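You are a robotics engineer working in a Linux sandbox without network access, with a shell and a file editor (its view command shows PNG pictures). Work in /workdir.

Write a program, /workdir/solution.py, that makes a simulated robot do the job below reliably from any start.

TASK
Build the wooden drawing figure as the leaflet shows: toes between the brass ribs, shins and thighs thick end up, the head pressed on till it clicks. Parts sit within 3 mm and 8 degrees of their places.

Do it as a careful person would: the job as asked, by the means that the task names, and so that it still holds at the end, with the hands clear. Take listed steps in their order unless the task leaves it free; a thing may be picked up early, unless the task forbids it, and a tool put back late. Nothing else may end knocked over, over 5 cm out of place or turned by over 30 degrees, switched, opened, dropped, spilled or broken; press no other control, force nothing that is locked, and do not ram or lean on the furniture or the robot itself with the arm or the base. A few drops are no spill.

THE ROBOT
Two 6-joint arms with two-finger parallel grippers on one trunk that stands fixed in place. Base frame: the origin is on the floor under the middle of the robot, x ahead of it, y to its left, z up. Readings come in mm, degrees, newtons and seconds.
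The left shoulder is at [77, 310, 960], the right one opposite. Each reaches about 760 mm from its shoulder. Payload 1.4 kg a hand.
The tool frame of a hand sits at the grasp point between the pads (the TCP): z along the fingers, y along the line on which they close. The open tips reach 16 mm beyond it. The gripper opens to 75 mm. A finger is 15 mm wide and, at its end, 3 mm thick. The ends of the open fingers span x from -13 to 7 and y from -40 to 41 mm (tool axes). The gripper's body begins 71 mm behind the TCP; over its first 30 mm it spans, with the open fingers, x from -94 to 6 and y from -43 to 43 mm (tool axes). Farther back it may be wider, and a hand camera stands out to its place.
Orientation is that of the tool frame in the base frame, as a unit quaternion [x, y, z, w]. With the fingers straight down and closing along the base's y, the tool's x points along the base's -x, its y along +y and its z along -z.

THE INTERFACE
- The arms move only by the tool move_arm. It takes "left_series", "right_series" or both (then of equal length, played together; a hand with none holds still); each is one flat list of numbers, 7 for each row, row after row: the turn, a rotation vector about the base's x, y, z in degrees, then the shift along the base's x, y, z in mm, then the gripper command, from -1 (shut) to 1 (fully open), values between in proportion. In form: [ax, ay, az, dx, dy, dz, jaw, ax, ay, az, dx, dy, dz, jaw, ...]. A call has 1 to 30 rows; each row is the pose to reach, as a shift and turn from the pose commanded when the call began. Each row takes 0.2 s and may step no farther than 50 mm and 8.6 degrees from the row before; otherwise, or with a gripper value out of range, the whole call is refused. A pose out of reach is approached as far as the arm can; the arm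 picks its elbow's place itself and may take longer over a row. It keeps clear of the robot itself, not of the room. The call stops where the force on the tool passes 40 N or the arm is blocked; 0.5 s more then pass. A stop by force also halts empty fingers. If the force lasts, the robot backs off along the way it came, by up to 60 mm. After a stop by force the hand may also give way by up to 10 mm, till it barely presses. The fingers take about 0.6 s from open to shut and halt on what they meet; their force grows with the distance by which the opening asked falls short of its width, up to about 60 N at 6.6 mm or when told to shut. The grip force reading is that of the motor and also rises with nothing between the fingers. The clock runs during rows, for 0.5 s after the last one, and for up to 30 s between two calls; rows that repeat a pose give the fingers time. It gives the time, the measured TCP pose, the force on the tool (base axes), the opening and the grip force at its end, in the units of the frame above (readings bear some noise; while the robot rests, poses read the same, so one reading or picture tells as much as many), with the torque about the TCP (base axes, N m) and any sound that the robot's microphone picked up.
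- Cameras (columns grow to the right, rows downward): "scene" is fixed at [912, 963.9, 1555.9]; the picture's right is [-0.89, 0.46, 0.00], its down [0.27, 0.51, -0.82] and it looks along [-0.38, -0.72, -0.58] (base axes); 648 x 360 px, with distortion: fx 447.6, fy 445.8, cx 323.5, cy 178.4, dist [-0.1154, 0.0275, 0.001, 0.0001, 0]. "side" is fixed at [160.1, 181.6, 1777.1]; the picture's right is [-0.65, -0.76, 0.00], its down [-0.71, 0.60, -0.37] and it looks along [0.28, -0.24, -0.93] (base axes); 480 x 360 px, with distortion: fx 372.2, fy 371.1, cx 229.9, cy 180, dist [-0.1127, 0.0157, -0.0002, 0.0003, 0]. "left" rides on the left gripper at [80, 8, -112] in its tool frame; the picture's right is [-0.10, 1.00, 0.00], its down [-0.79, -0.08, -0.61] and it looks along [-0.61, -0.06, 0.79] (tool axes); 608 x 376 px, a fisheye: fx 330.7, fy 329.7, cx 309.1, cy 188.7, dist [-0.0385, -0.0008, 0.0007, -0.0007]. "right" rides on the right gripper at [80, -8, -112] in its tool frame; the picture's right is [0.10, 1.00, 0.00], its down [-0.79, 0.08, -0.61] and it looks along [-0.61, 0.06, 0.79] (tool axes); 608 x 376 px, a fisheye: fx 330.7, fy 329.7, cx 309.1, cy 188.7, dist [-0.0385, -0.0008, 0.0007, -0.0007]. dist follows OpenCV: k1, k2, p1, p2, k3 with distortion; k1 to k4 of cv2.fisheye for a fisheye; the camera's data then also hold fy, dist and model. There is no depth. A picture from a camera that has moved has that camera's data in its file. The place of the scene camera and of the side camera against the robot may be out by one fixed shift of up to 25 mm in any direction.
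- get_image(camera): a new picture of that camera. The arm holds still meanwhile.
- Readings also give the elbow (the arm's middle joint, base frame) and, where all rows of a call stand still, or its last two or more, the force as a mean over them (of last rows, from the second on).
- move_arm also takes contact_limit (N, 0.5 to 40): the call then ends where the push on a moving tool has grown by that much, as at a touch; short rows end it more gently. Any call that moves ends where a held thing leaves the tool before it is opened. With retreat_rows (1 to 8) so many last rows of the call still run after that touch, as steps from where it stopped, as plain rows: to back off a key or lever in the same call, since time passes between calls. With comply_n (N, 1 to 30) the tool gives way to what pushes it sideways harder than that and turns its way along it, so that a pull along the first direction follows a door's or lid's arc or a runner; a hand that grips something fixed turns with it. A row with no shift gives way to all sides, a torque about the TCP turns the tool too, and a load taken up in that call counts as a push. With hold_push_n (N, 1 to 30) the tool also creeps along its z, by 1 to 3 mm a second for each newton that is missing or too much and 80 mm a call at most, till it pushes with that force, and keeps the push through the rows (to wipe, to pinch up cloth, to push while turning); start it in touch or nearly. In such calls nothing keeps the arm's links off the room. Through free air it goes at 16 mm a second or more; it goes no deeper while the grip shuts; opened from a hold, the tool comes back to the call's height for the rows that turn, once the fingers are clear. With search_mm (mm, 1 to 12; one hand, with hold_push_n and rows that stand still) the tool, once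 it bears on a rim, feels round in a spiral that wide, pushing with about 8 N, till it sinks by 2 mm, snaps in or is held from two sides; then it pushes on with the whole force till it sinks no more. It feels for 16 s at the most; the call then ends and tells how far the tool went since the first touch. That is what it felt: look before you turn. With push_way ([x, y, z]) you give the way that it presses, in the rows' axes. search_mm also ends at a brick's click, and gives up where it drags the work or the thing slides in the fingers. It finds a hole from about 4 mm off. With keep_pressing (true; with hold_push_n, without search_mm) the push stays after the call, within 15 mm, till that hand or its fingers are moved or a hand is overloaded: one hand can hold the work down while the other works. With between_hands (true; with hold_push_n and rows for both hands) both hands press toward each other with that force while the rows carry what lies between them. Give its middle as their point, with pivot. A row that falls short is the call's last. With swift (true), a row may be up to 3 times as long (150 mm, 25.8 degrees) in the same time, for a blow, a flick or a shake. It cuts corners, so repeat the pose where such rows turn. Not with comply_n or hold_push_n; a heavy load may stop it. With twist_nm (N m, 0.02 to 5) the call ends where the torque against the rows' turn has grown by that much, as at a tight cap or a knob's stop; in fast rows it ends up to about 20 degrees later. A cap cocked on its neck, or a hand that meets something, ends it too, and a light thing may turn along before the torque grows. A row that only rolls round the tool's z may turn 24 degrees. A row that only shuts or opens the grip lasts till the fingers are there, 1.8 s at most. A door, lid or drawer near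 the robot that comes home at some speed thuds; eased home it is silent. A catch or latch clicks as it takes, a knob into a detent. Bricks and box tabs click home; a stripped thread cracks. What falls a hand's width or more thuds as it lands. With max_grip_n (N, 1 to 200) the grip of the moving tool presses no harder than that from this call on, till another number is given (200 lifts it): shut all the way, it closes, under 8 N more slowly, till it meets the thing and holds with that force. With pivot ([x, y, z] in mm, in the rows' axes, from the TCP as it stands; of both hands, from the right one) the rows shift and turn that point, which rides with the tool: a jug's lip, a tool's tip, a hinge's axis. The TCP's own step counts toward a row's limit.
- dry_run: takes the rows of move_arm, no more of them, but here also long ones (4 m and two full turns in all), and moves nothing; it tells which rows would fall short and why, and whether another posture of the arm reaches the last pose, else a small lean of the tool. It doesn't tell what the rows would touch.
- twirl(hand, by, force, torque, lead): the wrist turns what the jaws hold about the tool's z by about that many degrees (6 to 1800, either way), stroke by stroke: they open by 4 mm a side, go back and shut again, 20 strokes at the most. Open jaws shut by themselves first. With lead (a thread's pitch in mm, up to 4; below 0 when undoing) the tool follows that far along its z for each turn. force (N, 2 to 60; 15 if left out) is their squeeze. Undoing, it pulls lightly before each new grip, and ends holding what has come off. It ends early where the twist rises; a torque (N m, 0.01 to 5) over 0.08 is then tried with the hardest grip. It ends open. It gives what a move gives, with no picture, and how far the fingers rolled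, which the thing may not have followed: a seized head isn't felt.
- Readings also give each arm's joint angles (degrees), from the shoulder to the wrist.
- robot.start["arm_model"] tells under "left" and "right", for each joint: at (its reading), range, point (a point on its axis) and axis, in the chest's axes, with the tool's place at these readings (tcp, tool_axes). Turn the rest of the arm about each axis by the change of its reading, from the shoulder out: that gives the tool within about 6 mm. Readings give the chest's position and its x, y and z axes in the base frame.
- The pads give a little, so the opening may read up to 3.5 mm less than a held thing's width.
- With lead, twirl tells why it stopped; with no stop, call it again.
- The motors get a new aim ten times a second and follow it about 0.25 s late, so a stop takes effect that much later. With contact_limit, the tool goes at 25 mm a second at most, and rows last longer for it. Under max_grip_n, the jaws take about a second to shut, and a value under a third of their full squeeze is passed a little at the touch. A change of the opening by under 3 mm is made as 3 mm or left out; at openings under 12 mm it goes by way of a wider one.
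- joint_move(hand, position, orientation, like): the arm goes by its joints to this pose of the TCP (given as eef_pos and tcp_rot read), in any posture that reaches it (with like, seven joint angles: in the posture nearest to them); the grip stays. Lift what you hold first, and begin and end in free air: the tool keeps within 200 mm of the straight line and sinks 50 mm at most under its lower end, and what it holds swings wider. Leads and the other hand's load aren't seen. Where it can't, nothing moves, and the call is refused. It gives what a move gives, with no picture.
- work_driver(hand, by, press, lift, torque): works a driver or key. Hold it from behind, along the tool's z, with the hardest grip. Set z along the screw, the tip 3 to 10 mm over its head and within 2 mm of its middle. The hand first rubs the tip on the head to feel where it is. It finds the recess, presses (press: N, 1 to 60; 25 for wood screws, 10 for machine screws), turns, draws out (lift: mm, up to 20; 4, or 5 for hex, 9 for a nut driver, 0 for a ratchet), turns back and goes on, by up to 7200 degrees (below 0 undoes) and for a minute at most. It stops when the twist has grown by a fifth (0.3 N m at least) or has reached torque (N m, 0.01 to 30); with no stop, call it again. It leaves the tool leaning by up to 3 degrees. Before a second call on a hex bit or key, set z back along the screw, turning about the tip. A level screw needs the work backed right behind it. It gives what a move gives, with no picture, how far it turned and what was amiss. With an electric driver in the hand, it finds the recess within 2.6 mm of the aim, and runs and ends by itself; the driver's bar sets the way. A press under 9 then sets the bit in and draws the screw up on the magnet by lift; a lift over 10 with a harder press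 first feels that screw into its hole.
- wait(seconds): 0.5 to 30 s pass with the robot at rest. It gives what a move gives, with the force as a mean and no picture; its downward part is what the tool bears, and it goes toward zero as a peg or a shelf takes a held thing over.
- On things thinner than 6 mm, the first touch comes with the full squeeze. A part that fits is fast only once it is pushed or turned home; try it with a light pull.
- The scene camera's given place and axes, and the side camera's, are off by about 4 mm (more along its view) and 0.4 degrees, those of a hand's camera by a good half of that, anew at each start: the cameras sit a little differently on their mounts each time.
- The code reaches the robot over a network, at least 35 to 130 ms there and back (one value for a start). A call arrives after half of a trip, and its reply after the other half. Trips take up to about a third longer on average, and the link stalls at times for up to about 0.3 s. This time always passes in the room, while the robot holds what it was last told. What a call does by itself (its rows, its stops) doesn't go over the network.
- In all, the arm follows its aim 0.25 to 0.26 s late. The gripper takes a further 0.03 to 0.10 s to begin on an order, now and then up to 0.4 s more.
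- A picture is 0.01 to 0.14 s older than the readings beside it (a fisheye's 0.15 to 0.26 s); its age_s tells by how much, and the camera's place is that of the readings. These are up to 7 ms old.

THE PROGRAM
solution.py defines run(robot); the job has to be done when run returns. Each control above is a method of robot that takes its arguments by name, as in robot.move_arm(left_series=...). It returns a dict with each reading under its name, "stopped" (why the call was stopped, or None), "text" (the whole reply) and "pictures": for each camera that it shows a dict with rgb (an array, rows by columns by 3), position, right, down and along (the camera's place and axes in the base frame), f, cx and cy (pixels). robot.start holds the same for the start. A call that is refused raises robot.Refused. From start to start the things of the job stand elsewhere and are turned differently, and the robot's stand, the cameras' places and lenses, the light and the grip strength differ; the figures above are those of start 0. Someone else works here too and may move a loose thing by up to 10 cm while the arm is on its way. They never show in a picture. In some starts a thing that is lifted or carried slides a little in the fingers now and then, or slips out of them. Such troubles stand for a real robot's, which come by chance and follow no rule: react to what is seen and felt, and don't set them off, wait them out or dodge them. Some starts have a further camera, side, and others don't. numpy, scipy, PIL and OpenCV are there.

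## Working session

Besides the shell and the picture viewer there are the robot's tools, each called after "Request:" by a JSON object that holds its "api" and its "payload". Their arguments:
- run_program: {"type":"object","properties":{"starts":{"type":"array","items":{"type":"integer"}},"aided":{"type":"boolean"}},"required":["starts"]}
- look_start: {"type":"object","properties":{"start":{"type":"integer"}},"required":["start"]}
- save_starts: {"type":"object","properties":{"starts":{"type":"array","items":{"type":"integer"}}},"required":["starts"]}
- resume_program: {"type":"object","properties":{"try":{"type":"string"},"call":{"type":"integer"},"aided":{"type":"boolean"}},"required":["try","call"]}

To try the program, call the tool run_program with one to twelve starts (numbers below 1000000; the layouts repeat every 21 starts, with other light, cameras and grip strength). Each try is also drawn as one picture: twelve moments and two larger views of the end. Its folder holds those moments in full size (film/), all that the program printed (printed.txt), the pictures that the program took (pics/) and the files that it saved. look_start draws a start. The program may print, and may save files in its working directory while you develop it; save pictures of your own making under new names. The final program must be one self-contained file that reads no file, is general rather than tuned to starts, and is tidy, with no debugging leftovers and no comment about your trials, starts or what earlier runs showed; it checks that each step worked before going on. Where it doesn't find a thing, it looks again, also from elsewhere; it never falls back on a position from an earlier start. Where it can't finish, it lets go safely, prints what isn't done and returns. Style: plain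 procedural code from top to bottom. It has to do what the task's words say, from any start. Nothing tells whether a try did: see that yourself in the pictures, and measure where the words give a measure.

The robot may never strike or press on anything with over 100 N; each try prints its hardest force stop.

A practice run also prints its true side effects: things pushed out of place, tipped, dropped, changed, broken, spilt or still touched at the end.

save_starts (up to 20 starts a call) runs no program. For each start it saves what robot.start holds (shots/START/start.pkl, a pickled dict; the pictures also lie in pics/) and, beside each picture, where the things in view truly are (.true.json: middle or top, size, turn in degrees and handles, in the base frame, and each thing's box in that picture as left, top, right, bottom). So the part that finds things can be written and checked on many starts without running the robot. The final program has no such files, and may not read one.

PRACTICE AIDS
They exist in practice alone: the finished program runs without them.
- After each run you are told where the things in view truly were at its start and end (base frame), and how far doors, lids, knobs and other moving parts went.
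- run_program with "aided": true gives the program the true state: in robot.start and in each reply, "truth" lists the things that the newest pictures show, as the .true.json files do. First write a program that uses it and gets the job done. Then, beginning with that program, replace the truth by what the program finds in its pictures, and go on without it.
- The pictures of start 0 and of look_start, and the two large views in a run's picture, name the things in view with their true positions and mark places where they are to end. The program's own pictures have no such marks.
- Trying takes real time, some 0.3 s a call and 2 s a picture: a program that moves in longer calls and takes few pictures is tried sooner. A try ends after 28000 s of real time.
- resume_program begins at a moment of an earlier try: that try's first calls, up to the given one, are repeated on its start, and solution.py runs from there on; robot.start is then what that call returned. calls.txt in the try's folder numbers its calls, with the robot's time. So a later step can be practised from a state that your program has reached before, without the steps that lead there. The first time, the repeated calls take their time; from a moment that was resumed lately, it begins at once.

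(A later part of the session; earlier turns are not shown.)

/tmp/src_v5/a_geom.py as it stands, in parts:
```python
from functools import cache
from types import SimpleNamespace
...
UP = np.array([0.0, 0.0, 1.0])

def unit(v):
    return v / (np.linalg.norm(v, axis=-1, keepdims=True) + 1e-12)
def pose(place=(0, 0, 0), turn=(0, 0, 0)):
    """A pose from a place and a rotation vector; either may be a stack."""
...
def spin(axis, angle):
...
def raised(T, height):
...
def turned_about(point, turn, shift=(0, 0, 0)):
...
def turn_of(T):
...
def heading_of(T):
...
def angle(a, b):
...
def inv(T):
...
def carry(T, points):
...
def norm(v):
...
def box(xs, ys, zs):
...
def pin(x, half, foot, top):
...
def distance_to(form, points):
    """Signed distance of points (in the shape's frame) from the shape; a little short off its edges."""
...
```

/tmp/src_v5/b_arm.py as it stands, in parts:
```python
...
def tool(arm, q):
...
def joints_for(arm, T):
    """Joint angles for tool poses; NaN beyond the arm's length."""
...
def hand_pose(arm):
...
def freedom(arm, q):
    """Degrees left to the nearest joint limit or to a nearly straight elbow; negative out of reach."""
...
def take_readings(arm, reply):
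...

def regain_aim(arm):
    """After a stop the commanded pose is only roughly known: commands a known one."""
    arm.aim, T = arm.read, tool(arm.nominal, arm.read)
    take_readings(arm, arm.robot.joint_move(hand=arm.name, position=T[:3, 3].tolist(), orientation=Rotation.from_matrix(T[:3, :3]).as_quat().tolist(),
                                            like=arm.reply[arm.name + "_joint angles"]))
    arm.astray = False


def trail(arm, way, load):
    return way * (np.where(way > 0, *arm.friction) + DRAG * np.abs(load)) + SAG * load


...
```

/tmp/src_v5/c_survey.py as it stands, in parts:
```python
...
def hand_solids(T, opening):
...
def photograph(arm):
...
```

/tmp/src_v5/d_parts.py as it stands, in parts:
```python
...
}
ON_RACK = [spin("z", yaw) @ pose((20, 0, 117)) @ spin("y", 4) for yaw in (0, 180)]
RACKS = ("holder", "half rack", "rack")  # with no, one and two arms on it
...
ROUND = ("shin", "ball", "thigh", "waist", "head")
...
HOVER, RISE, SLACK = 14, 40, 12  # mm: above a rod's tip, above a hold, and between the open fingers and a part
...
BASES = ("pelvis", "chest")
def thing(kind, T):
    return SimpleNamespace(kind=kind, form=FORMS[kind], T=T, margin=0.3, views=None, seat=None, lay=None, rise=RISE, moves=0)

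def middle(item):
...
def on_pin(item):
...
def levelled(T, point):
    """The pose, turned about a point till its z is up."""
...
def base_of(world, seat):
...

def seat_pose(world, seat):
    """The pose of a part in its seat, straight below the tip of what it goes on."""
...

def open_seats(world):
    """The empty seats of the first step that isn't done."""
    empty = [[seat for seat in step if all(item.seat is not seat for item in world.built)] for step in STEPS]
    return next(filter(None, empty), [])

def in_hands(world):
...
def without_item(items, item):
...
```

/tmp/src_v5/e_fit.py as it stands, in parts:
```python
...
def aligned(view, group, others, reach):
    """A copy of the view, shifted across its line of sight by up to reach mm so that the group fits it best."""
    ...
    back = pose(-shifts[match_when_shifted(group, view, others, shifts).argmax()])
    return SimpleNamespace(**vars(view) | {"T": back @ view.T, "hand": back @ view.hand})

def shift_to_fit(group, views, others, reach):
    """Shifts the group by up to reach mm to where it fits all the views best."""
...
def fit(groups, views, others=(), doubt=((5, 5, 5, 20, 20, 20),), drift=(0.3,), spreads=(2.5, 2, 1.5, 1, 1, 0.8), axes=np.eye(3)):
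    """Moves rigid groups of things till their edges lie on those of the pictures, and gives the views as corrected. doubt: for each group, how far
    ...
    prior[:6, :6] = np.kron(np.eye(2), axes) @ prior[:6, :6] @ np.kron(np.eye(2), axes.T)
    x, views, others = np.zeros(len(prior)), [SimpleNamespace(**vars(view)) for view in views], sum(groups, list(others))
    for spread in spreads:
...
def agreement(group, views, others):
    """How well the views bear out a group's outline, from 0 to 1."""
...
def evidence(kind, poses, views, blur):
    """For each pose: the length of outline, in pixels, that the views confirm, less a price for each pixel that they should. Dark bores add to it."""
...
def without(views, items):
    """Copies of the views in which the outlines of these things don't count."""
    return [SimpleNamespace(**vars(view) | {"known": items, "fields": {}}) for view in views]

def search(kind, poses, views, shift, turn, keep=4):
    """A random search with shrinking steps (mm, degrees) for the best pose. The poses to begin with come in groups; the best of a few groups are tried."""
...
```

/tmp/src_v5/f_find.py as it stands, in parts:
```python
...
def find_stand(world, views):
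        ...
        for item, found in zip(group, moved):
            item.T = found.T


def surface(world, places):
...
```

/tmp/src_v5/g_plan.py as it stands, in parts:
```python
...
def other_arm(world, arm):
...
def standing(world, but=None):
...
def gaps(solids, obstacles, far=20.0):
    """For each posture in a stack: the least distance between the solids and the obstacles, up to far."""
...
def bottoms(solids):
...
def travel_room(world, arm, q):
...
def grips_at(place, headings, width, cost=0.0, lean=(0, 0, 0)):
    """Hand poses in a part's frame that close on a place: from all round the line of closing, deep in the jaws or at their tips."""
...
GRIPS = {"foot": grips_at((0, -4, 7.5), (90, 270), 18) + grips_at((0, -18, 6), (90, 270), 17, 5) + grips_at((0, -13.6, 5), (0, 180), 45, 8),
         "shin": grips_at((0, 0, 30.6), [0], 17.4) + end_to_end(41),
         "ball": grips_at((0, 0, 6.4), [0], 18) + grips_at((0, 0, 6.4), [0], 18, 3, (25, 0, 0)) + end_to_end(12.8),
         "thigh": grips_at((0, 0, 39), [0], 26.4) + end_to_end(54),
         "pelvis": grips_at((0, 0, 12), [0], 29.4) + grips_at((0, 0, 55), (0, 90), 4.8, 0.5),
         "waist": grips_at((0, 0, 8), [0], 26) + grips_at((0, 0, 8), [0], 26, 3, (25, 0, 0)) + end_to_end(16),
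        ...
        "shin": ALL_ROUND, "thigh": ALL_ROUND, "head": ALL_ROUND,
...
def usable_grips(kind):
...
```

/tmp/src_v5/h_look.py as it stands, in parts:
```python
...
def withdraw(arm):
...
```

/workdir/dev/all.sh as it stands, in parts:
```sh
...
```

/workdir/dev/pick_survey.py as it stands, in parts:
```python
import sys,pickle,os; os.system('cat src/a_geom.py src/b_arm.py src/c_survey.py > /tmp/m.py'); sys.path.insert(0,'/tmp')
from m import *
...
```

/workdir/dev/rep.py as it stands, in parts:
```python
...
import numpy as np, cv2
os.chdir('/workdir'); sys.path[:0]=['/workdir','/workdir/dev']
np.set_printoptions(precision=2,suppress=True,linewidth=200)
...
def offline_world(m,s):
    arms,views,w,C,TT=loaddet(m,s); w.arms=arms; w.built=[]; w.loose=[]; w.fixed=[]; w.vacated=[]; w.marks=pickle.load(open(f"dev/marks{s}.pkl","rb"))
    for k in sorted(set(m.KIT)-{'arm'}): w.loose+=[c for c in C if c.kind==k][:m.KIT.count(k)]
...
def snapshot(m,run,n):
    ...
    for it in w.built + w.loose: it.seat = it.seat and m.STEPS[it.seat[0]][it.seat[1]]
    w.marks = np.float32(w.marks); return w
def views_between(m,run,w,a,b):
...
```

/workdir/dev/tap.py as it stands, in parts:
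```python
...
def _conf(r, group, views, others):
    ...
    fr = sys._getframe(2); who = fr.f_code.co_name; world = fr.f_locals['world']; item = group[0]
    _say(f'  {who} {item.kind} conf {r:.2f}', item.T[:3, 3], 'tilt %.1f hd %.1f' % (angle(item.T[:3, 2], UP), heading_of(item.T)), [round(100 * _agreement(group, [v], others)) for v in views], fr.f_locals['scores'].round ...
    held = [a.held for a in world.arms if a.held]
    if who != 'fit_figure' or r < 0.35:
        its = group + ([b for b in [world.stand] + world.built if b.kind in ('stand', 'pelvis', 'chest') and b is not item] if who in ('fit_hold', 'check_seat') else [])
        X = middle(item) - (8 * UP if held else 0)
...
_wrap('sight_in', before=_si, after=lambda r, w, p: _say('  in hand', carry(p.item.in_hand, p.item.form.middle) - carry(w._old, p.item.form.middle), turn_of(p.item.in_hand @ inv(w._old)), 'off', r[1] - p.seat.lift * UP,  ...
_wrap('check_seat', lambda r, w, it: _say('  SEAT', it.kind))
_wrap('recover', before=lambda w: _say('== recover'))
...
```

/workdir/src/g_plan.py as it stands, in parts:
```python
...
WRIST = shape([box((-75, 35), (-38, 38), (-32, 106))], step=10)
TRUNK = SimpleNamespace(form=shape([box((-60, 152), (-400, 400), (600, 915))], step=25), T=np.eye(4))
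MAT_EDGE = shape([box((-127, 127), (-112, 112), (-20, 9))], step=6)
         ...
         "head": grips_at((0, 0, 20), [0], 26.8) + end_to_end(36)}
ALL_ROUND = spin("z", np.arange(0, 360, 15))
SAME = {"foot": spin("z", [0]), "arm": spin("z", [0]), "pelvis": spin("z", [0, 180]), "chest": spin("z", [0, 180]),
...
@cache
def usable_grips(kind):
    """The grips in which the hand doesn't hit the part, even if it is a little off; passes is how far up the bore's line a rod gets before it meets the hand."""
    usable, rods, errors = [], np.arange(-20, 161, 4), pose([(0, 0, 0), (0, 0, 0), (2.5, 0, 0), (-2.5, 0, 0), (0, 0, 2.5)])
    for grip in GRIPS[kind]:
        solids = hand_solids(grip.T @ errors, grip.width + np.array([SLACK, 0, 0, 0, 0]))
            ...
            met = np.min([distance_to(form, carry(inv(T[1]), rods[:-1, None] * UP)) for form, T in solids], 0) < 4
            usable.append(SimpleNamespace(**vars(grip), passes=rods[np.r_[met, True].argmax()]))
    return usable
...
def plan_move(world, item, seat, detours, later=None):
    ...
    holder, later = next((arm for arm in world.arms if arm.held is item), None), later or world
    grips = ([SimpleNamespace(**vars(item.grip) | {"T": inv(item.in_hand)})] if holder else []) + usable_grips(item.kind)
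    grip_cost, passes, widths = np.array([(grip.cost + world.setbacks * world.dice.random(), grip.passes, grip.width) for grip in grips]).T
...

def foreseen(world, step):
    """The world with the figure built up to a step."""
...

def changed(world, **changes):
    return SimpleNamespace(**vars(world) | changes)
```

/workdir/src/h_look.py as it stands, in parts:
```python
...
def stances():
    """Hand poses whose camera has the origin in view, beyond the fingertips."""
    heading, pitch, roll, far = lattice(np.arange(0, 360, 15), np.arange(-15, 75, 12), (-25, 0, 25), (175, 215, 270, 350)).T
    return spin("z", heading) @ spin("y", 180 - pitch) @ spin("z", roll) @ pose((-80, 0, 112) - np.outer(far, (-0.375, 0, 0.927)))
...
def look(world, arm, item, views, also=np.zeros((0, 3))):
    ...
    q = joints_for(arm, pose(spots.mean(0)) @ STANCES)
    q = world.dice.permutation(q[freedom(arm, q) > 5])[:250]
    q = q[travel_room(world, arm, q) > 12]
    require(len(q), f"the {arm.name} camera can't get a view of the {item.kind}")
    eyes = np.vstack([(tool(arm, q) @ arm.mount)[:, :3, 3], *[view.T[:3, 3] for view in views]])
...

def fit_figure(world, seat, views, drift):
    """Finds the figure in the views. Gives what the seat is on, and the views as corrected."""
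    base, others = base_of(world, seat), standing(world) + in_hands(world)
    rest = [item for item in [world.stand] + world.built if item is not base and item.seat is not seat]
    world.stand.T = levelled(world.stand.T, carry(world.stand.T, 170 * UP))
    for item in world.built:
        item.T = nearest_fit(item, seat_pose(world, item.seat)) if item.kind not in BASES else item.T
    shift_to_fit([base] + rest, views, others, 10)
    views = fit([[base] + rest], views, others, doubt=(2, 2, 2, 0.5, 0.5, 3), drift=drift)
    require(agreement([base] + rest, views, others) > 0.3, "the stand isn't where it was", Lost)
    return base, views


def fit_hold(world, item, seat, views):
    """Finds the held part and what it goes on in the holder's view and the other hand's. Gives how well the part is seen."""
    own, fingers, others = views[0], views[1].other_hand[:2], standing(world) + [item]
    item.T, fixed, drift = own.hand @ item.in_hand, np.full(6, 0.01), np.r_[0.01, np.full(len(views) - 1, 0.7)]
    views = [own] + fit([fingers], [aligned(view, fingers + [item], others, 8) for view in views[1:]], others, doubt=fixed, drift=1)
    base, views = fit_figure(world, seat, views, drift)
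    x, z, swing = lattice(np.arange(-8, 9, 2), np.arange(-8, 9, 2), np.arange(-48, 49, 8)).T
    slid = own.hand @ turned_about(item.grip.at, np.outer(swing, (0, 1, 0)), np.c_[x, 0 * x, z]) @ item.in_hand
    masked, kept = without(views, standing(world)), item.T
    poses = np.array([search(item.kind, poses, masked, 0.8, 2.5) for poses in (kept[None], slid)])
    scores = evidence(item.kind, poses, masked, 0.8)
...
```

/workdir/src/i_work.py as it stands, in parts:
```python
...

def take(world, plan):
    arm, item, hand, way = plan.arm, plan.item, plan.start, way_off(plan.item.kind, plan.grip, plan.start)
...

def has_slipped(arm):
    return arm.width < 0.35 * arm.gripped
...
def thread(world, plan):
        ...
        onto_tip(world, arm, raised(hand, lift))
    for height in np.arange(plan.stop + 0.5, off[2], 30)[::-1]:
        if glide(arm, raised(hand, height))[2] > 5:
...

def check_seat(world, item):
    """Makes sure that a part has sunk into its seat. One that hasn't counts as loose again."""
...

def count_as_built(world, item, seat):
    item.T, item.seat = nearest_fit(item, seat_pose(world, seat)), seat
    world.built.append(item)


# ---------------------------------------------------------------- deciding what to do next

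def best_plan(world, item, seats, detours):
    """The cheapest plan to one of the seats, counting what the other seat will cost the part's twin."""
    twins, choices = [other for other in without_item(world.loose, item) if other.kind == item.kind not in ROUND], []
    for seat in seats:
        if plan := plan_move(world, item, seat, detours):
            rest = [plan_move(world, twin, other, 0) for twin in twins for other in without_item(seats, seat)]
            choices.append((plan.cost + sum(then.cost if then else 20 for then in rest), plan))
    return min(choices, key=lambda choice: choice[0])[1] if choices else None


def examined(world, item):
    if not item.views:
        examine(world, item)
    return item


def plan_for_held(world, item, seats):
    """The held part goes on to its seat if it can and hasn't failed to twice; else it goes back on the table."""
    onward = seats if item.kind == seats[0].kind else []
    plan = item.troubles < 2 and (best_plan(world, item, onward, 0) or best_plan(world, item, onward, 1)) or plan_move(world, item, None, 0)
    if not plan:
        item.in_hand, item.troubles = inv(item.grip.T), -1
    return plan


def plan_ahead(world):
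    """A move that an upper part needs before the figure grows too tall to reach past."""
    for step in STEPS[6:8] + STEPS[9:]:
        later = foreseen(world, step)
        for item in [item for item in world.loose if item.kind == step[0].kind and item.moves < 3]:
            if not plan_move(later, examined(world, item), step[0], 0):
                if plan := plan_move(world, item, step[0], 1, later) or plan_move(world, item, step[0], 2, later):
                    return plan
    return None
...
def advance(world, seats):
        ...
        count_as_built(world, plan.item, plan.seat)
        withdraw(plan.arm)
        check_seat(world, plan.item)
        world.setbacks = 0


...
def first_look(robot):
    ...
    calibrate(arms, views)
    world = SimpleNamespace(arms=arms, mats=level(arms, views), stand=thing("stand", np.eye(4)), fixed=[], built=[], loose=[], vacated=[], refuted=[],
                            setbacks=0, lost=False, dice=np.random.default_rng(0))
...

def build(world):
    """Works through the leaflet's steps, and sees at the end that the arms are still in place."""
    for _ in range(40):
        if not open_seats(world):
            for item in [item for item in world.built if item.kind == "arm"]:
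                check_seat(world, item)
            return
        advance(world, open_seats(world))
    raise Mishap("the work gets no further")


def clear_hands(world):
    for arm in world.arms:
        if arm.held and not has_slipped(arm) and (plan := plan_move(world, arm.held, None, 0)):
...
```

```bash
cd /workdir; cat > /tmp/e1.py <<'E'
import sys; sys.path.insert(0,'/workdir/dev')
from ed import *
between('b_arm.py','def regain_aim(arm):','def trail(','''def regain_aim(arm):
    """After a stop the commanded pose is only roughly known: commands a known one, if the robot allows that here."""
    T = tool(arm.nominal, arm.read)
    with suppress(arm.robot.Refused):
        reply = arm.robot.joint_move(hand=arm.name, position=T[:3, 3].tolist(), orientation=Rotation.from_matrix(T[:3, :3]).as_quat().tolist(),
                                     like=arm.reply[arm.name + "_joint angles"])
        arm.aim, arm.astray = arm.read, False
        take_readings(arm, reply)


''')
sub('a_geom.py','from functools import cache','from contextlib import suppress\nfrom functools import cache')
sub('g_plan.py','box((-60, 152), (-400, 400), (600, 915))','box((-60, 170), (-418, 418), (600, 933))')
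sub('d_parts.py' if 'ON_RACK = ' in open('/workdir/src/d_parts.py').read() else 'c_survey.py','ON_RACK = [spin("z", yaw) @ pose((20, 0, 117)) @ spin("y", 4) for yaw in (0, 180)]','HANG = spin("y", 4)  # how an arm leans on a pin\nON_RACK = [spin("z", yaw) @ pose((20, 0, 117)) @ HANG for yaw in (0, 180)]')
sub('d_parts.py','rise=RISE, moves=0)','rise=RISE, moves=0, checked=False, squeezes=0, askew=False)')
between('d_parts.py','def seat_pose(world, seat):','def open_seats(','''def facing(world):
    return heading_of(np.mean(world.stand_seen, 0))


def twist(world, item):
    """By how many degrees a part is turned against the stand; half turns don't count."""
    return (heading_of(item.T) - facing(world) + 90) % 180 - 90


def seat_pose(world, seat, squared=False):
    """The pose of a part in its seat: facing as the stand does, straight below the tip of what it goes on. squared: once that faces so, too."""
    base = base_of(world, seat)
    tip = carry(base.T @ spin("z", -twist(world, base) * squared) @ seat.T, seat.lift * UP)
    return pose(tip - seat.lift * UP, (facing(world) + heading_of(seat.T)) * UP)


def settled(world, seat, squared=False):
    return seat_pose(world, seat, squared) @ (HANG if seat.kind == "arm" else np.eye(4))


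''')
sub('f_find.py','''            item.T = found.T
''','''            item.T = found.T
        world.stand_seen = [world.stand.T]
''')
sub('g_plan.py','ALL_ROUND = spin(','''CENTRING = {"foot": grips_at((0, -21, 8.5), (75, 90, 105, 255, 270, 285), 17.5), "chest": grips_at((40, 0, 27.4), (0, 180), 12.8),
            "arm": grips_at((0, 0, 7.3), (0, 180), 21.6)}
ALL_ROUND = spin(''')
sub('g_plan.py','def usable_grips(kind):','def usable_grips(kind, centring=False):')
sub('g_plan.py','    for grip in GRIPS[kind]:','    for grip in (CENTRING if centring else GRIPS)[kind]:')
sub('g_plan.py','def foreseen(','''def plan_squeeze(world, item, beyond):
    """The best hold in which closing jaws push a seated part to where it ought to be, or beyond that by a share of the way; or None."""
    grips, goal, best = usable_grips(item.kind, True), settled(world, item.seat, True), SimpleNamespace(cost=np.inf)
    in_part = SAME[item.kind] @ np.array([grip.T for grip in grips])[:, None]
    costs = np.array([first_guess(world, arm, item, goal, in_part, RISE, 0.7) for arm in world.arms]) + np.array([[grip.cost] for grip in grips])
    for a, g, t in zip(*np.unravel_index(np.argsort(costs, None), costs.shape)):
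        arm, hand = world.arms[a], goal @ in_part[g, t]
        if costs[a, g, t] < best.cost and may_hold(world, arm, item, hand[None], grips[g].width)[0]:
            off = carry(inv(hand) @ item.T @ in_part[g, t], grips[g].at)[1]
            grip, hand = changed(grips[g], width=grips[g].width + 2 * abs(off)), hand @ pose((0, -beyond * off, 0))
            if (cost := costs[a, g, t] + try_hold(world, arm, item, grip, hand, RISE, 2)[0]) < best.cost:
                best = SimpleNamespace(arm=arm, item=item, grip=grip, start=hand, cost=cost)
    return best if best.cost < np.inf else None


def foreseen(''')
between('g_plan.py','\n\ndef changed(',None,'')
sub('a_geom.py','def unit(v):','''def changed(record, **changes):
    return SimpleNamespace(**vars(record) | changes)


def unit(v):''')
sub('g_plan.py','SimpleNamespace(**vars(item.grip) | {"T": inv(item.in_hand)})','changed(item.grip, T=inv(item.in_hand))')
sub('g_plan.py','SimpleNamespace(**vars(grip), passes=rods[np.r_[met, True].argmax()])','changed(grip, passes=rods[np.r_[met, True].argmax()])')
sub('e_fit.py','SimpleNamespace(**vars(view) | {"T": back @ view.T, "hand": back @ view.hand})','changed(view, T=back @ view.T, hand=back @ view.hand)')
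sub('e_fit.py','[SimpleNamespace(**vars(view)) for view in views]','[changed(view) for view in views]')
sub('e_fit.py','SimpleNamespace(**vars(view) | {"known": items, "fields": {}})','changed(view, known=items, fields={})')
# looking
sub('h_look.py','(175, 215, 270, 350)','(175, 215, 270, 350, 450)')
sub('h_look.py','''    q = world.dice.permutation(q[freedom(arm, q) > 5])[:250]
    q = q[travel_room(world, arm, q) > 12]
''','''    untried, q = world.dice.permutation(q[freedom(arm, q) > 5]), q[:0]
    while len(q) < 30 and len(untried):
        q, untried = np.vstack([q, untried[:300][travel_room(world, arm, untried[:300]) > 12]]), untried[300:]
''')
between('h_look.py','def fit_figure(','def fit_hold(','''def fit_figure(world, seat, views, drift):
    """Finds the figure in the views, without the part of this seat. Gives what the seat is on, and the views as corrected."""
    base, others = base_of(world, seat), standing(world) + in_hands(world)
    figure = [base] + [item for item in [world.stand] + world.built if item is not base and item.seat is not seat]
    top = [item for item in figure if base.kind == "chest" and (item is base or item.seat and item.seat.base == "chest")]
    world.stand.T = levelled(world.stand.T, carry(world.stand.T, 170 * UP))
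    for item in world.built:
        item.T = item.T if item.kind in BASES else settled(world, item.seat)
    shift_to_fit(figure, views, others, 10)
    if top:
        turns, masked = base.T @ spin("z", np.arange(-12, 13, 1.5)) @ inv(base.T), without(views, [])
        turn = turns[sum(evidence(item.kind, turns @ item.T, masked, 1.3) for item in top).argmax()]
        for item in top:
            item.T = turn @ item.T
    views = fit([figure], views, others, doubt=(2, 2, 2, 0.5, 0.5, 3 if base is world.stand else 0.05), drift=drift)
    views = fit([top], views, others, doubt=(0.3, 0.3, 0.3, 0.5, 0.5, 3), drift=np.minimum(drift, 0.3), spreads=(1.5, 1, 0.8)) if top else views
    require(agreement(figure, views, others) > 0.3, "the stand isn't where it was", Lost)
    world.stand_seen += [world.stand.T] * (base is world.stand)
    return base, views


''')
sub('h_look.py','''    masked, kept = without(views, standing(world)), item.T
''','''    slid = slid[carry(slid, item.form.middle)[:, 2] < carry(own.hand @ item.as_taken, item.form.middle)[2] + 2]
    masked, kept = without(views, standing(world)), item.T
''')
# taking
between('i_work.py','def take(world, plan):','def has_slipped(','''def reach_for(world, plan):
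    """Puts the open jaws round a part, aiming by a last picture on the way. Gives the hand's pose."""
    arm, item, hand, way = plan.arm, plan.item, plan.start, way_off(plan.item.kind, plan.grip, plan.start)
    distance = item.rise if way is UP else RISE
    park(world, other_arm(world, arm))
    set_jaws(arm, plan.grip.width + SLACK)
    go(world, arm, joints_for(arm, pose(distance * way) @ hand))
    view, before, earlier, item.views = photograph(arm), middle(item), item.views, None
    seen = fit([[item]], [aligned(view, [item], standing(world), 6)] + earlier, standing(world), doubt=(1, 1, 1, 0.1, 0.1, 2), drift=1)[0]
    require(agreement([item], [seen], standing(world)) > 0.3, f"the {item.kind} has moved")
    item.T = pose(carry(view.hand @ inv(seen.hand), middle(item)) - middle(item)) @ item.T
    hand, arm.gripped = pose(middle(item) - before) @ hand, plan.grip.width
    note_way_out(arm, hand, distance, way)
    close_in(arm, pose(5 * way) @ hand, 1.5, way)
    require(norm(glide(arm, hand, pace=3)) < 6, f"the hand met something beside the {item.kind}")
    return hand


def take(world, plan):
    arm, item, hand = plan.arm, plan.item, reach_for(world, plan)
    set_jaws(arm, 0, max_grip_n=SQUEEZE)
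    item.in_hand = item.as_taken = pose((0, -(inv(hand_pose(arm)) @ hand)[1, 3], 0)) @ inv(hand_pose(arm)) @ item.T
    require(max(plan.grip.width - 5, 1.5) < arm.width < plan.grip.width + 2, f"the {item.kind} isn't gripped as planned")
    if on_pin(item):
        draw_off(arm, item)
    note_way_out(arm, hand, item.rise)
    arm.held, arm.gripped, item.grip, item.lay, item.troubles, item.rise, item.seat = item, arm.width, plan.grip, item.T, 0, RISE, None
    world.loose, world.vacated = without_item(world.loose, item), world.vacated + [middle(item)]
    withdraw(arm)


''')
sub('i_work.py','''    for height in np.arange(plan.stop + 0.5, off[2], 30)[::-1]:''','''    hand = seat_pose(world, plan.seat, True) @ inv(seat_pose(world, plan.seat)) @ hand
    for height in np.arange(plan.stop + 0.5, off[2], 30)[::-1]:''')
between('i_work.py','def check_seat(','# ---------------------------------------------------------------- deciding','''def count_as_built(world, item, seat):
    item.T, item.seat = settled(world, seat), seat
    world.built.append(item)
    for other in world.built:
        other.checked &= other is not item and not (item.kind == "head" and other.kind == "arm")


# ---------------------------------------------------------------- checking and squaring up

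LEEWAY = {"foot": (4.5, 3.2), "pelvis": (8, 4.5), "chest": (3, 9), "arm": (6, 9)}  # degrees of twist and of tilt


def crookedness(world, item):
    """How far a seated part is turned from its place, as a share of its leeway. An arm answers for the chest too."""
    goal, base = settled(world, item.seat), base_of(world, item.seat)
    errors = abs(turn_of(item.T @ inv(goal))[2]), angle(item.T[:3, 2], goal[:3, 2])
    return max(*np.divide(errors, LEEWAY.get(item.kind, np.inf)), abs(twist(world, base)) / LEEWAY["chest"][0] * (item.kind == "arm"))


def square_up(world, item):
    """Closes the jaws gently on a seated part where it ought to be, which pushes it there. An arm on a straight chest is turned on its pin."""
    base, plan = base_of(world, item.seat), plan_squeeze(world, item, 0.5 * (item.squeezes > 0))
    item.squeezes += 1
    require(plan, f"no grip can straighten the {item.kind}")
    reach_for(world, plan)
    set_jaws(plan.arm, 0, max_grip_n=6)
    if item.kind == "arm" and abs(twist(world, base)) < LEEWAY["chest"][0]:
        glide(plan.arm, turned_about(item.T[:3, 3], -twist(world, item) * UP) @ hand_pose(plan.arm), pace=3, free=False)
    elif item.kind == "arm":
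        base.T = base.T @ spin("z", -twist(world, base))
    withdraw(plan.arm)


def find_seated(world, item):
    """Finds a part that should be in its seat, with two more views where the first two leave a doubt. Gives how high it sits, if it is there."""
    arm, seat, views = nearest_arm(world, item), item.seat, []
    twists = [0] if item.kind in ROUND else np.arange(-60, 61, 10) if item.kind == "foot" else np.arange(-12, 13, 4)
    park(world, other_arm(world, arm))
    set_jaws(arm, 75)
    for heights in ([0], np.arange(0, seat.lift + 1, 3)):
        item.T = settled(world, seat)
        views = fit_figure(world, seat, look_twice(world, arm, item, views), 0.7)[1]
        goal = settled(world, seat)
        item.T = search(item.kind, raised(goal, heights)[:, None] @ spin("z", twists), without(views, standing(world, item)), 1, 4)
        item.views = fit([[item]], views, standing(world), doubt=(2, 2, 2, 5, 5, 8), drift=0.3)[-2:]
        height = (item.T - goal)[2, 3] * (item.kind != "head") if agreement([item], item.views, standing(world)) > 0.3 else np.inf
        if height < 4 and crookedness(world, item) < 1:
            break
    return height


def check_seat(world, item):
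    """Makes sure that a part has sunk into its seat and sits straight. One that is askew is squared up; one that is stuck counts as loose again."""
    height, crooked = find_seated(world, item), crookedness(world, item)
    if height > 4 or crooked > (6 if item.kind in CENTRING else 1):
        world.built = without_item(world.built, item)
        require(height < np.inf, f"the {item.kind} isn't in its seat", Lost)
        item.rise = max(item.seat.lift + HOVER - height, RISE)
        world.loose.append(item)
        raise Mishap(f"the {item.kind} doesn't sit right")
    if crooked > 1 and item.squeezes < 4:
        square_up(world, item)
    else:
        item.T = item.T if item.kind in BASES else settled(world, item.seat)
        item.views, item.checked, item.askew, world.setbacks = None, True, crooked > 1.4, 0


''')
sub('i_work.py','''        withdraw(plan.arm)
        check_seat(world, plan.item)
        world.setbacks = 0
''','''        withdraw(plan.arm)
''')
sub('i_work.py','item.in_hand, item.troubles = inv(item.grip.T), -1','item.in_hand, item.troubles = inv(item.grip.T), -1')
sub('i_work.py','''                count_as_built(world, item, seat)
                check_seat(world, item)
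''','''                count_as_built(world, item, seat)
''')
between('i_work.py','def build(world):','def clear_hands(','''def build(world):
    """Works through the leaflet's steps, checking each before the next."""
    for _ in range(80):
        if unchecked := [item for item in world.built if not item.checked]:
            check_seat(world, unchecked[-1])
        elif seats := open_seats(world):
            advance(world, seats)
        else:
            return
    raise Mishap("the work gets no further")


''')
sub('i_work.py','if all(item.seat is not seat for item in world.built)]\n    print(','if not any(item.seat is seat and item.checked and not item.askew for item in world.built)]\n    print(')
sub('i_work.py','''fixed=[], built=[],''','''stand_seen=[], fixed=[], built=[],''')
# dev tools
sub('/workdir/dev/tap.py',"if who in ('fit_hold', 'check_seat')","if who in ('fit_hold', 'find_seated')")
sub('/workdir/dev/tap.py',"_wrap('check_seat', lambda r, w, it: _say('  SEAT', it.kind))","""_wrap('check_seat', lambda r, w, it: _say('  SEAT' if it.checked else '  SQUEEZED', it.kind), before=lambda w, it: _pickle.dump(_slim(w), open('w%04d.pkl' % (len(TAP.log) - 1), 'wb')))
_wrap('find_seated', lambda r, w, it: _say('  seated %s h %.1f twist %.1f base %.1f crooked %.2f facing %.1f' % (it.kind, r, twist(w, it), twist(w, base_of(w, it.seat)), crookedness(w, it), facing(w))))
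_wrap('plan_squeeze', lambda p, w, it, b: p and _say(f' squeeze {it.kind} {p.arm.name} pitch {_pitch(p.start):.0f} w {p.grip.width:.1f} cost {p.cost:.1f}'))""")
sub('/workdir/dev/tap.py',"fr.f_locals['scores'].round() if 'scores' in fr.f_locals else ''","fr.f_locals['scores'].round() if who == 'fit_hold' else ''")
sub('/workdir/dev/rep.py',"w.arms=arms; w.built=[];","w.arms=arms; w.stand_seen=[w.stand.T]; w.built=[];")
sub('/workdir/dev/rep.py',"    w.marks = np.float32(w.marks); return w","    if not hasattr(w,'stand_seen'): w.stand_seen=[w.stand.T]\n    w.marks = np.float32(w.marks); return w")
E
python3 /tmp/e1.py && sh dev/mk.sh && grep -n "changed" src/g_plan.py | tail -3 && tail -5 src/g_plan.py
cat > dev/y4.py <<'E'
from rep import *
m=build()
def pitch(T): return np.degrees(np.arccos(np.clip(-T[2,2],-1,1)))*(1 if T[2,0]<0 else -1)
for s in map(int,sys.argv[1:]):
    w,views=offline_world(m,s); line=''; t0=time.time(); w.setbacks=0; w.dice=np.random.default_rng(0)
    def test(it,turn):
        T=it.T; it.T=T@m.spin('z',turn) if it.kind!='arm' else m.turned_about(m.base_of(w,it.seat).T[:3,3],(0,0,turn))@T; t=time.time(); p=m.plan_squeeze(w,it,0.5); it.T=T
        return f' {it.kind}{turn:+d}:'+(f'{p.arm.name[0]} {pitch(p.start):.0f} c{p.cost:.1f}' if p else 'FAIL')+(f' t{time.time()-t:.0f}' if time.time()-t>5 else '')
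    while left:=m.open_seats(w):
        kind=left[0].kind; it=next(x for x in w.loose if x.kind==kind); w.loose=m.without_item(w.loose,it); it.checked=False; it.rise=m.RISE; m.count_as_built(w,it,left[0])
        if kind=='foot' and len(left)==1:
            for f in w.built: line+=test(f,6)+test(f,-6)
        if kind=='chest': line+=test(it,10)
        if kind=='head':
            for f in w.built:
                if f.kind=='arm': line+=test(f,8)
    print(s,line,flush=True)
E
sh dev/all.sh dev/y4.py more
```

```text
240:    grips = ([changed(item.grip, T=inv(item.in_hand))] if holder else []) + usable_grips(item.kind)
284:            grip, hand = changed(grips[g], width=grips[g].width + 2 * abs(off)), hand @ pose((0, -beyond * off, 0))
292:    later = changed(world, built=list(world.built))
    later = changed(world, built=list(world.built))
    while (seat := open_seats(later)[0]) is not step[0]:
        later.built.append(thing(seat.kind, seat_pose(later, seat)))
        later.built[-1].seat = seat
    return later
0  foot+6:FAIL foot-6:FAIL foot+6:FAIL foot-6:FAIL chest+10:r 60 c0.2 arm+8:r 64 c0.2 arm+8:FAIL
1  foot+6:FAIL foot-6:FAIL foot+6:FAIL foot-6:FAIL chest+10:r 72 c0.2 arm+8:r 76 c0.2 arm+8:FAIL
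2  foot+6:FAIL foot-6:FAIL foot+6:FAIL foot-6:FAIL chest+10:r 66 c0.2 arm+8:r 70 c0.2 arm+8:FAIL
3  foot+6:FAIL foot-6:FAIL foot+6:FAIL foot-6:FAIL chest+10:l 72 c0.2 arm+8:FAIL arm+8:l 70 c0.2
4  foot+6:FAIL foot-6:FAIL foot+6:FAIL foot-6:FAIL chest+10:r 60 c0.2 arm+8:r 58 c0.2 arm+8:r 26 c3.1
5  foot+6:FAIL foot-6:FAIL foot+6:FAIL foot-6:FAIL chest+10:l 72 c0.3 arm+8:FAIL arm+8:l 76 c0.3
6  foot+6:FAIL foot-6:FAIL foot+6:FAIL foot-6:FAIL chest+10:l 78 c0.2 arm+8:FAIL arm+8:l 82 c0.2
7  foot+6:FAIL foot-6:FAIL foot+6:FAIL foot-6:FAIL chest+10:l 72 c0.2 arm+8:FAIL arm+8:l 70 c0.2
Traceback (most recent call last):
  File "/workdir/dev/y4.py", line 5, in <module>
    w,views=offline_world(m,s); line=''; t0=time.time(); w.setbacks=0; w.dice=np.random.default_rng(0)
            ~~~~~~~~~~~~~^^^^^
  File "/workdir/dev/rep.py", line 69, in offline_world
    arms,views,w,C,TT=loaddet(m,s); w.arms=arms; w.stand_seen=[w.stand.T]; w.built=[]; w.loose=[]; w.fixed=[]; w.vacated=[]; w.marks=pickle.load(open(f"dev/marks{s}.pkl","rb"))
                      ~~~~~~~^^^^^
  File "/workdir/dev/rep.py", line 59, in loaddet
    arms,views,w,C=pickle.load(open(f'dev/det{s}.pkl','rb'))
                               ~~~~^^^^^^^^^^^^^^^^^^^^^^^^
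FileNotFoundError: [Errno 2] No such file or directory: 'dev/det11.pkl'
8  foot+6:FAIL foot-6:FAIL foot+6:FAIL foot-6:FAIL chest+10:r 54 c0.2 arm+8:r 26 c3.4 arm+8:r 52 c0.2
9  foot+6:FAIL foot-6:FAIL foot+6:FAIL foot-6:FAIL chest+10:l 84 c0.2 arm+8:FAIL arm+8:l 82 c0.2
10  foot+6:FAIL foot-6:FAIL foot+6:FAIL foot-6:FAIL chest+10:r 60 c0.3 arm+8:l 70 c0.4 arm+8:r 64 c0.3
12  foot+6:FAIL foot-6:FAIL foot+6:FAIL foot-6:FAIL chest+10:r 60 c0.3 arm+8:l 64 c0.3 arm+8:r 58 c0.3
13  foot+6:FAIL foot-6:FAIL foot+6:FAIL foot-6:FAIL chest+10:r 78 c0.3 arm+8:r 82 c0.4 arm+8:FAIL
18  foot+6:FAIL foot-6:FAIL foot+6:FAIL foot-6:FAIL chest+10:r 96 c0.3 arm+8:FAIL arm+8:r 94 c0.3
19  foot+6:FAIL foot-6:FAIL foot+6:FAIL foot-6:FAIL chest+10:l 54 c0.2 arm+8:FAIL arm+8:l 52 c0.2
20  foot+6:FAIL foot-6:FAIL foot+6:FAIL foot-6:FAIL chest+10:l 66 c0.3 arm+8:r 70 c0.4 arm+8:l 64 c0.3
Traceback (most recent call last):
  File "/workdir/dev/y4.py", line 5, in <module>
    w,views=offline_world(m,s); line=''; t0=time.time(); w.setbacks=0; w.dice=np.random.default_rng(0)
            ~~~~~~~~~~~~~^^^^^
  File "/workdir/dev/rep.py", line 69, in offline_world
    arms,views,w,C,TT=loaddet(m,s); w.arms=arms; w.stand_seen=[w.stand.T]; w.built=[]; w.loose=[]; w.fixed=[]; w.vacated=[]; w.marks=pickle.load(open(f"dev/marks{s}.pkl","rb"))
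                      ~~~~~~~^^^^^
  File "/workdir/dev/rep.py", line 59, in loaddet
    arms,views,w,C=pickle.load(open(f'dev/det{s}.pkl','rb'))
                               ~~~~^^^^^^^^^^^^^^^^^^^^^^^^
FileNotFoundError: [Errno 2] No such file or directory: 'dev/det16.pkl'
```

```bash
cd /workdir; cat > /tmp/e2.py <<'E'
import sys; sys.path.insert(0,'/workdir/dev')
from ed import *
between('g_plan.py','CENTRING = {','ALL_ROUND = spin(','''OVER_RIBS = [changed(grip, T=raised(grip.T, 5.2 - bottoms(hand_solids(grip.T, 0)[:2]))) for grip in grips_at((0, -21, 8), (75, 90, 105, 255, 270, 285), 17.5)[1::3]]
CENTRING = {"foot": OVER_RIBS, "chest": grips_at((40, 0, 27.4), (0, 180), 12.8), "arm": grips_at((0, 0, 7.3), (0, 180), 21.6)}
''')
between('i_work.py','def square_up(','def find_seated(','''def square_up(world, plan):
    """Closes the jaws gently on a seated part where it ought to be, which pushes it there. An arm on a straight chest is turned on its pin."""
    arm, item, base = plan.arm, plan.item, base_of(world, plan.item.seat)
    item.squeezes += 1
    doubt_all(world, item.kind)
    reach_for(world, plan)
    set_jaws(arm, 0, max_grip_n=6)
    if item.kind == "arm" and abs(twist(world, base)) < LEEWAY["chest"][0]:
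        glide(arm, turned_about(item.T[:3, 3], -twist(world, item) * UP) @ hand_pose(arm), pace=3, free=False)
    elif item.kind == "arm":
        base.T = base.T @ spin("z", -twist(world, base))
    withdraw(arm)


''')
sub('i_work.py','''    if crooked > 1 and item.squeezes < 4:
        square_up(world, item)''','''    if crooked > 1 and item.squeezes < 4 and (plan := plan_squeeze(world, item, 0.5 * (item.squeezes > 0))):
        square_up(world, plan)''')
between('i_work.py','def count_as_built(','# ---------------------------------------------------------------- checking','''def count_as_built(world, item, seat):
    if item.kind == "head":
        doubt_all(world, "arm")
    item.T, item.seat, item.checked = settled(world, seat), seat, False
    world.built.append(item)


''')
sub('i_work.py','def crookedness(','''def doubt_all(world, kind):
    for item in world.built:
        item.checked &= item.kind != kind


def crookedness(''')
E
python3 /tmp/e2.py; sh dev/all.sh dev/y4.py
```

```text
0  foot+6:l 54 c1.1 foot-6:l 54 c1.6 foot+6:l -48 c0.8 foot-6:l -54 c0.8 chest+10:r 60 c0.2 arm+8:r 64 c0.2 arm+8:FAIL
1  foot+6:l 54 c0.9 foot-6:l 54 c1.4 foot+6:l 54 c1.1 foot-6:r -60 c1.1 chest+10:r 72 c0.2 arm+8:r 76 c0.2 arm+8:FAIL
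2  foot+6:r -54 c1.3 foot-6:r -60 c1.8 foot+6:l 54 c1.4 foot-6:l 54 c1.9 chest+10:r 66 c0.2 arm+8:r 70 c0.2 arm+8:FAIL
3  foot+6:r 48 c1.4 foot-6:l -72 c1.2 foot+6:r 48 c1.3 foot-6:r 48 c1.3 chest+10:l 72 c0.2 arm+8:FAIL arm+8:l 70 c0.2
4  foot+6:r -48 c1.0 foot-6:r -48 c1.0 foot+6:r -54 c0.5 foot-6:r -54 c0.5 chest+10:r 60 c0.2 arm+8:r 58 c0.2 arm+8:r 26 c3.1
5  foot+6:l 60 c1.1 foot-6:l -48 c1.1 foot+6:r 60 c1.2 foot-6:r 60 c1.4 chest+10:l 72 c0.3 arm+8:FAIL arm+8:l 76 c0.3
6  foot+6:FAIL foot-6:FAIL foot+6:r 48 c1.4 foot-6:r 48 c1.4 chest+10:l 78 c0.2 arm+8:FAIL arm+8:l 82 c0.2
7  foot+6:l -60 c0.7 foot-6:l -60 c0.7 foot+6:l -78 c1.0 foot-6:l -78 c1.0 chest+10:l 72 c0.2 arm+8:FAIL arm+8:l 70 c0.2
8  foot+6:r -72 c0.8 foot-6:r -72 c0.8 foot+6:r -72 c0.8 foot-6:r -66 c0.8 chest+10:r 54 c0.2 arm+8:r 26 c3.4 arm+8:r 52 c0.2
9  foot+6:r 48 c1.3 foot-6:r 60 c1.2 foot+6:r 48 c1.3 foot-6:r 60 c1.2 chest+10:l 84 c0.2 arm+8:FAIL arm+8:l 82 c0.2
10  foot+6:FAIL foot-6:FAIL foot+6:FAIL foot-6:FAIL chest+10:r 60 c0.3 arm+8:l 70 c0.4 arm+8:r 64 c0.3
12  foot+6:FAIL foot-6:FAIL foot+6:FAIL foot-6:FAIL chest+10:r 60 c0.3 arm+8:l 64 c0.3 arm+8:r 58 c0.3
13  foot+6:FAIL foot-6:FAIL foot+6:l 60 c1.1 foot-6:l 48 c1.9 chest+10:r 78 c0.3 arm+8:r 82 c0.4 arm+8:FAIL
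18  foot+6:FAIL foot-6:FAIL foot+6:FAIL foot-6:FAIL chest+10:r 96 c0.3 arm+8:FAIL arm+8:r 94 c0.3
19  foot+6:l -60 c0.7 foot-6:l -60 c1.0 foot+6:r 48 c1.4 foot-6:l -54 c1.1 chest+10:l 54 c0.2 arm+8:FAIL arm+8:l 52 c0.2
20  foot+6:l 60 c1.0 foot-6:l 60 c1.3 foot+6:r 60 c1.1 foot-6:r 60 c1.6 chest+10:l 66 c0.3 arm+8:r 70 c0.4 arm+8:l 64 c0.3
```

```bash
cd /workdir; cat > /tmp/e3.py <<'E'
import sys; sys.path.insert(0,'/workdir/dev')
from ed import *
between('g_plan.py','OVER_RIBS = [','ALL_ROUND = spin(','')
sub('g_plan.py','def usable_grips(kind, centring=False):','def usable_grips(kind):')
sub('g_plan.py','(CENTRING if centring else GRIPS)[kind]','GRIPS[kind]')
between('g_plan.py','def plan_squeeze(','def foreseen(','''NUDGES = {"foot": ((0, -22, 0), 0, 1.5), "chest": ((40, 0, 27), 1, 0), "arm": ((0, 0, 7), 1, 0)}  # where, along which axis, how far past the goal
TIPS = (spin("z", np.arange(0, 360, 15))[:, None] @ spin("y", np.arange(84, 256, 9)) @ pose((0, 0, -13))).reshape(-1, 4, 4)


def plan_nudge(world, item):
    """The best way to push a seated part straight with the nearly shut fingertips, which stay above the ribs; or None."""
    (spot, axis, past), best, shifts = NUDGES[item.kind], SimpleNamespace(cost=np.inf), np.arange(0, 30, 0.5)
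    tips = raised(pose(spot) @ TIPS, np.maximum(5.2 - bottoms(hand_solids(pose(spot) @ TIPS, 4)[:2]), 0))
    for arm, same in product(world.arms, SAME[item.kind]):
        goal = thing(item.kind, settled(world, item.seat, True) @ same)
        off = (carry(item.T @ same, spot) - carry(goal.T, spot)) @ goal.T[:3, axis]
        out, costs = np.sign(off) * goal.T[:3, axis], first_guess(world, arm, item, goal.T, tips[:, None], RISE, 1)[:, 0]
        for k in np.argsort(costs):
            if costs[k] < best.cost:
                hands = pose(np.outer(shifts, out)) @ goal.T @ tips[k]
                touch = (gaps(hand_solids(hands, 4), [goal], 1.0) > 0).argmax()
                start, end = pose(np.outer((abs(off) + 5, -past), out)) @ hands[touch]
                grip = SimpleNamespace(T=inv(item.T) @ start, width=4 - SLACK)
                at_tips = distance_to(goal.form, carry(inv(goal.T) @ hands[touch], (0, 0, 12))) < 7.5
                if at_tips and may_hold(world, arm, item, end[None], 4)[0] and gaps(hand_solids(start[None], 4), [item])[0] > 2.5:
                    if (cost := costs[k] + try_hold(world, arm, item, grip, start, RISE, 2)[0]) < best.cost:
                        best = SimpleNamespace(arm=arm, item=item, grip=grip, start=start, end=end, cost=cost)
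    return best if best.cost < np.inf else None


''')
sub('a_geom.py','from functools import cache\n','from functools import cache\nfrom itertools import product\n')
between('i_work.py','LEEWAY = {','def find_seated(','''LEEWAY = {"foot": (4.5, 3.2), "pelvis": (8, 4.5), "chest": (3, 9), "arm": (8, 9)}  # degrees of twist and of tilt


def doubt_all(world, kind):
    for item in world.built:
        item.checked &= item.kind != kind


def crookedness(world, item):
    """How far a seated part is turned from its place, as a share of its leeway."""
    goal = settled(world, item.seat)
    return np.divide((abs(turn_of(item.T @ inv(goal))[2]), angle(item.T[:3, 2], goal[:3, 2])), LEEWAY.get(item.kind, np.inf)).max()


def nudge(world, plan):
    """Pushes a part straight. Pushed at an arm, it is the chest that turns."""
    arm, item, base = plan.arm, plan.item, base_of(world, plan.item.seat)
    item.nudges += 1
    doubt_all(world, item.kind)
    hand = reach_for(world, plan)
    glide(arm, plan.end @ inv(plan.start) @ hand, pace=1.5, free=False)
    glide(arm, hand, pace=3, free=False)
    if item.kind == "arm":
        base.T = base.T @ spin("z", -twist(world, base))
    withdraw(arm)


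''')
between('i_work.py','def check_seat(','# ---------------------------------------------------------------- deciding','''def check_seat(world, item):
    """Makes sure that a part has sunk into its seat and sits straight. One that is a little askew is nudged; else it counts as loose again."""
    height, crooked = find_seated(world, item), crookedness(world, item)
    if height > 4 or crooked > (12 if item.kind in ("foot", "chest") else 1.15):
        world.built = without_item(world.built, item)
        require(height < np.inf, f"the {item.kind} isn't in its seat", Lost)
        item.rise = max(item.seat.lift + HOVER - height, RISE)
        world.loose.append(item)
        raise Mishap(f"the {item.kind} doesn't sit right")
    if item.kind == "arm":
        crooked = crookedness(world, base_of(world, item.seat))
    if crooked > 1 and item.kind in NUDGES and item.nudges < 4 and (plan := plan_nudge(world, item)):
        nudge(world, plan)
    else:
        item.T = item.T if item.kind in BASES else settled(world, item.seat)
        item.views, item.checked, item.askew, world.setbacks = None, True, crooked > 1.4, 0


''')
sub('i_work.py','checking and squaring up','checking and straightening')
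sub('i_work.py','''        if height < 4 and crookedness(world, item) < 1:''','''        if height < 4 and max(crookedness(world, other) for other in [item] + [base] * (item.kind == "arm")) < 1:''')
sub('i_work.py','''        views = fit_figure(world, seat, look_twice(world, arm, item, views), 0.7)[1]''','''        base, views = fit_figure(world, seat, look_twice(world, arm, item, views), 0.7)''')
sub('i_work.py','One that is askew','One that is askew') if False else None
sub('d_parts.py','squeezes=0','nudges=0')
sub('/workdir/dev/tap.py',"_wrap('plan_squeeze', lambda p, w, it, b: p and _say(f' squeeze {it.kind} {p.arm.name} pitch {_pitch(p.start):.0f} w {p.grip.width:.1f} cost {p.cost:.1f}'))","_wrap('plan_nudge', lambda p, w, it: p and _say(f' nudge {it.kind} {p.arm.name} pitch {_pitch(p.start):.0f} cost {p.cost:.1f}', (p.end - p.start)[:3, 3]))")
sub('/workdir/dev/tap.py',"SQUEEZED","NUDGED")
sub('/workdir/dev/y4.py',"m.plan_squeeze(w,it,0.5)","m.plan_nudge(w,it)")
E
python3 /tmp/e3.py; sh dev/all.sh dev/y4.py
```

```text
0  foot+6:FAIL foot-6:r -30 c1.3 foot+6:r 60 c0.2 foot-6:FAIL chest+10:r 60 c0.2 arm+8:r 64 c0.2 arm+8:l 75 c0.3
1  foot+6:FAIL foot-6:l -39 c0.8 foot+6:r 60 c0.2 foot-6:FAIL chest+10:r 69 c0.2 arm+8:r 73 c0.2 arm+8:l 75 c0.3
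2  foot+6:FAIL foot-6:FAIL foot+6:r 60 c0.2 foot-6:FAIL chest+10:r 69 c0.2 arm+8:r 73 c0.2 arm+8:l 84 c0.3
3  foot+6:FAIL foot-6:r 51 c0.2 foot+6:r 51 c0.4 foot-6:FAIL chest+10:l 69 c0.2 arm+8:l 75 c0.3 arm+8:l 73 c0.2
4  foot+6:FAIL foot-6:l 60 c0.4 foot+6:l 60 c0.2 foot-6:FAIL chest+10:r 69 c0.2 arm+8:r 55 c0.2 arm+8:r 66 c0.2
5  foot+6:FAIL foot-6:l 51 c0.2 foot+6:r 51 c0.2 foot-6:FAIL chest+10:r 78 c0.2 arm+8:r 64 c0.4 arm+8:l 82 c0.2
6  foot+6:FAIL foot-6:r -39 c0.3 foot+6:r 51 c0.2 foot-6:FAIL chest+10:l 78 c0.2 arm+8:r 33 c0.4 arm+8:l 82 c0.2
7  foot+6:FAIL foot-6:l 51 c0.2 foot+6:r 51 c0.2 foot-6:FAIL chest+10:l 78 c0.2 arm+8:FAIL arm+8:l 82 c0.2
8  foot+6:FAIL foot-6:r 51 c0.2 foot+6:r -39 c0.5 foot-6:FAIL chest+10:r 60 c0.2 arm+8:l 84 c0.3 arm+8:r 55 c0.2
9  foot+6:FAIL foot-6:l 51 c0.2 foot+6:r 51 c0.2 foot-6:FAIL chest+10:r 78 c0.2 arm+8:r 33 c0.5 arm+8:l 82 c0.2
10  foot+6:FAIL foot-6:r -39 c0.7 foot+6:r -39 c0.9 foot-6:FAIL chest+10:r 78 c0.2 arm+8:r 75 c0.2 arm+8:r 64 c0.3
12  foot+6:FAIL foot-6:r -39 c0.4 foot+6:r -30 c0.6 foot-6:FAIL chest+10:r 78 c0.2 arm+8:r 75 c0.2 arm+8:r 64 c0.2
13  foot+6:FAIL foot-6:l 51 c0.9 foot+6:l 60 c0.2 foot-6:FAIL chest+10:l 78 c0.2 arm+8:r 73 c0.3 arm+8:l 81 c0.3
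18  foot+6:FAIL foot-6:l -30 c0.5 foot+6:FAIL foot-6:FAIL chest+10:l 69 c0.2 arm+8:l 76 c0.3 arm+8:r 82 c0.3
19  foot+6:FAIL foot-6:l 51 c0.2 foot+6:r 51 c0.5 foot-6:FAIL chest+10:l 78 c0.2 arm+8:l 75 c0.2 arm+8:l 55 c0.2
20  foot+6:FAIL foot-6:l -30 c0.4 foot+6:l 60 c0.2 foot-6:FAIL chest+10:l 69 c0.2 arm+8:r 64 c0.3 arm+8:l 72 c0.2
```

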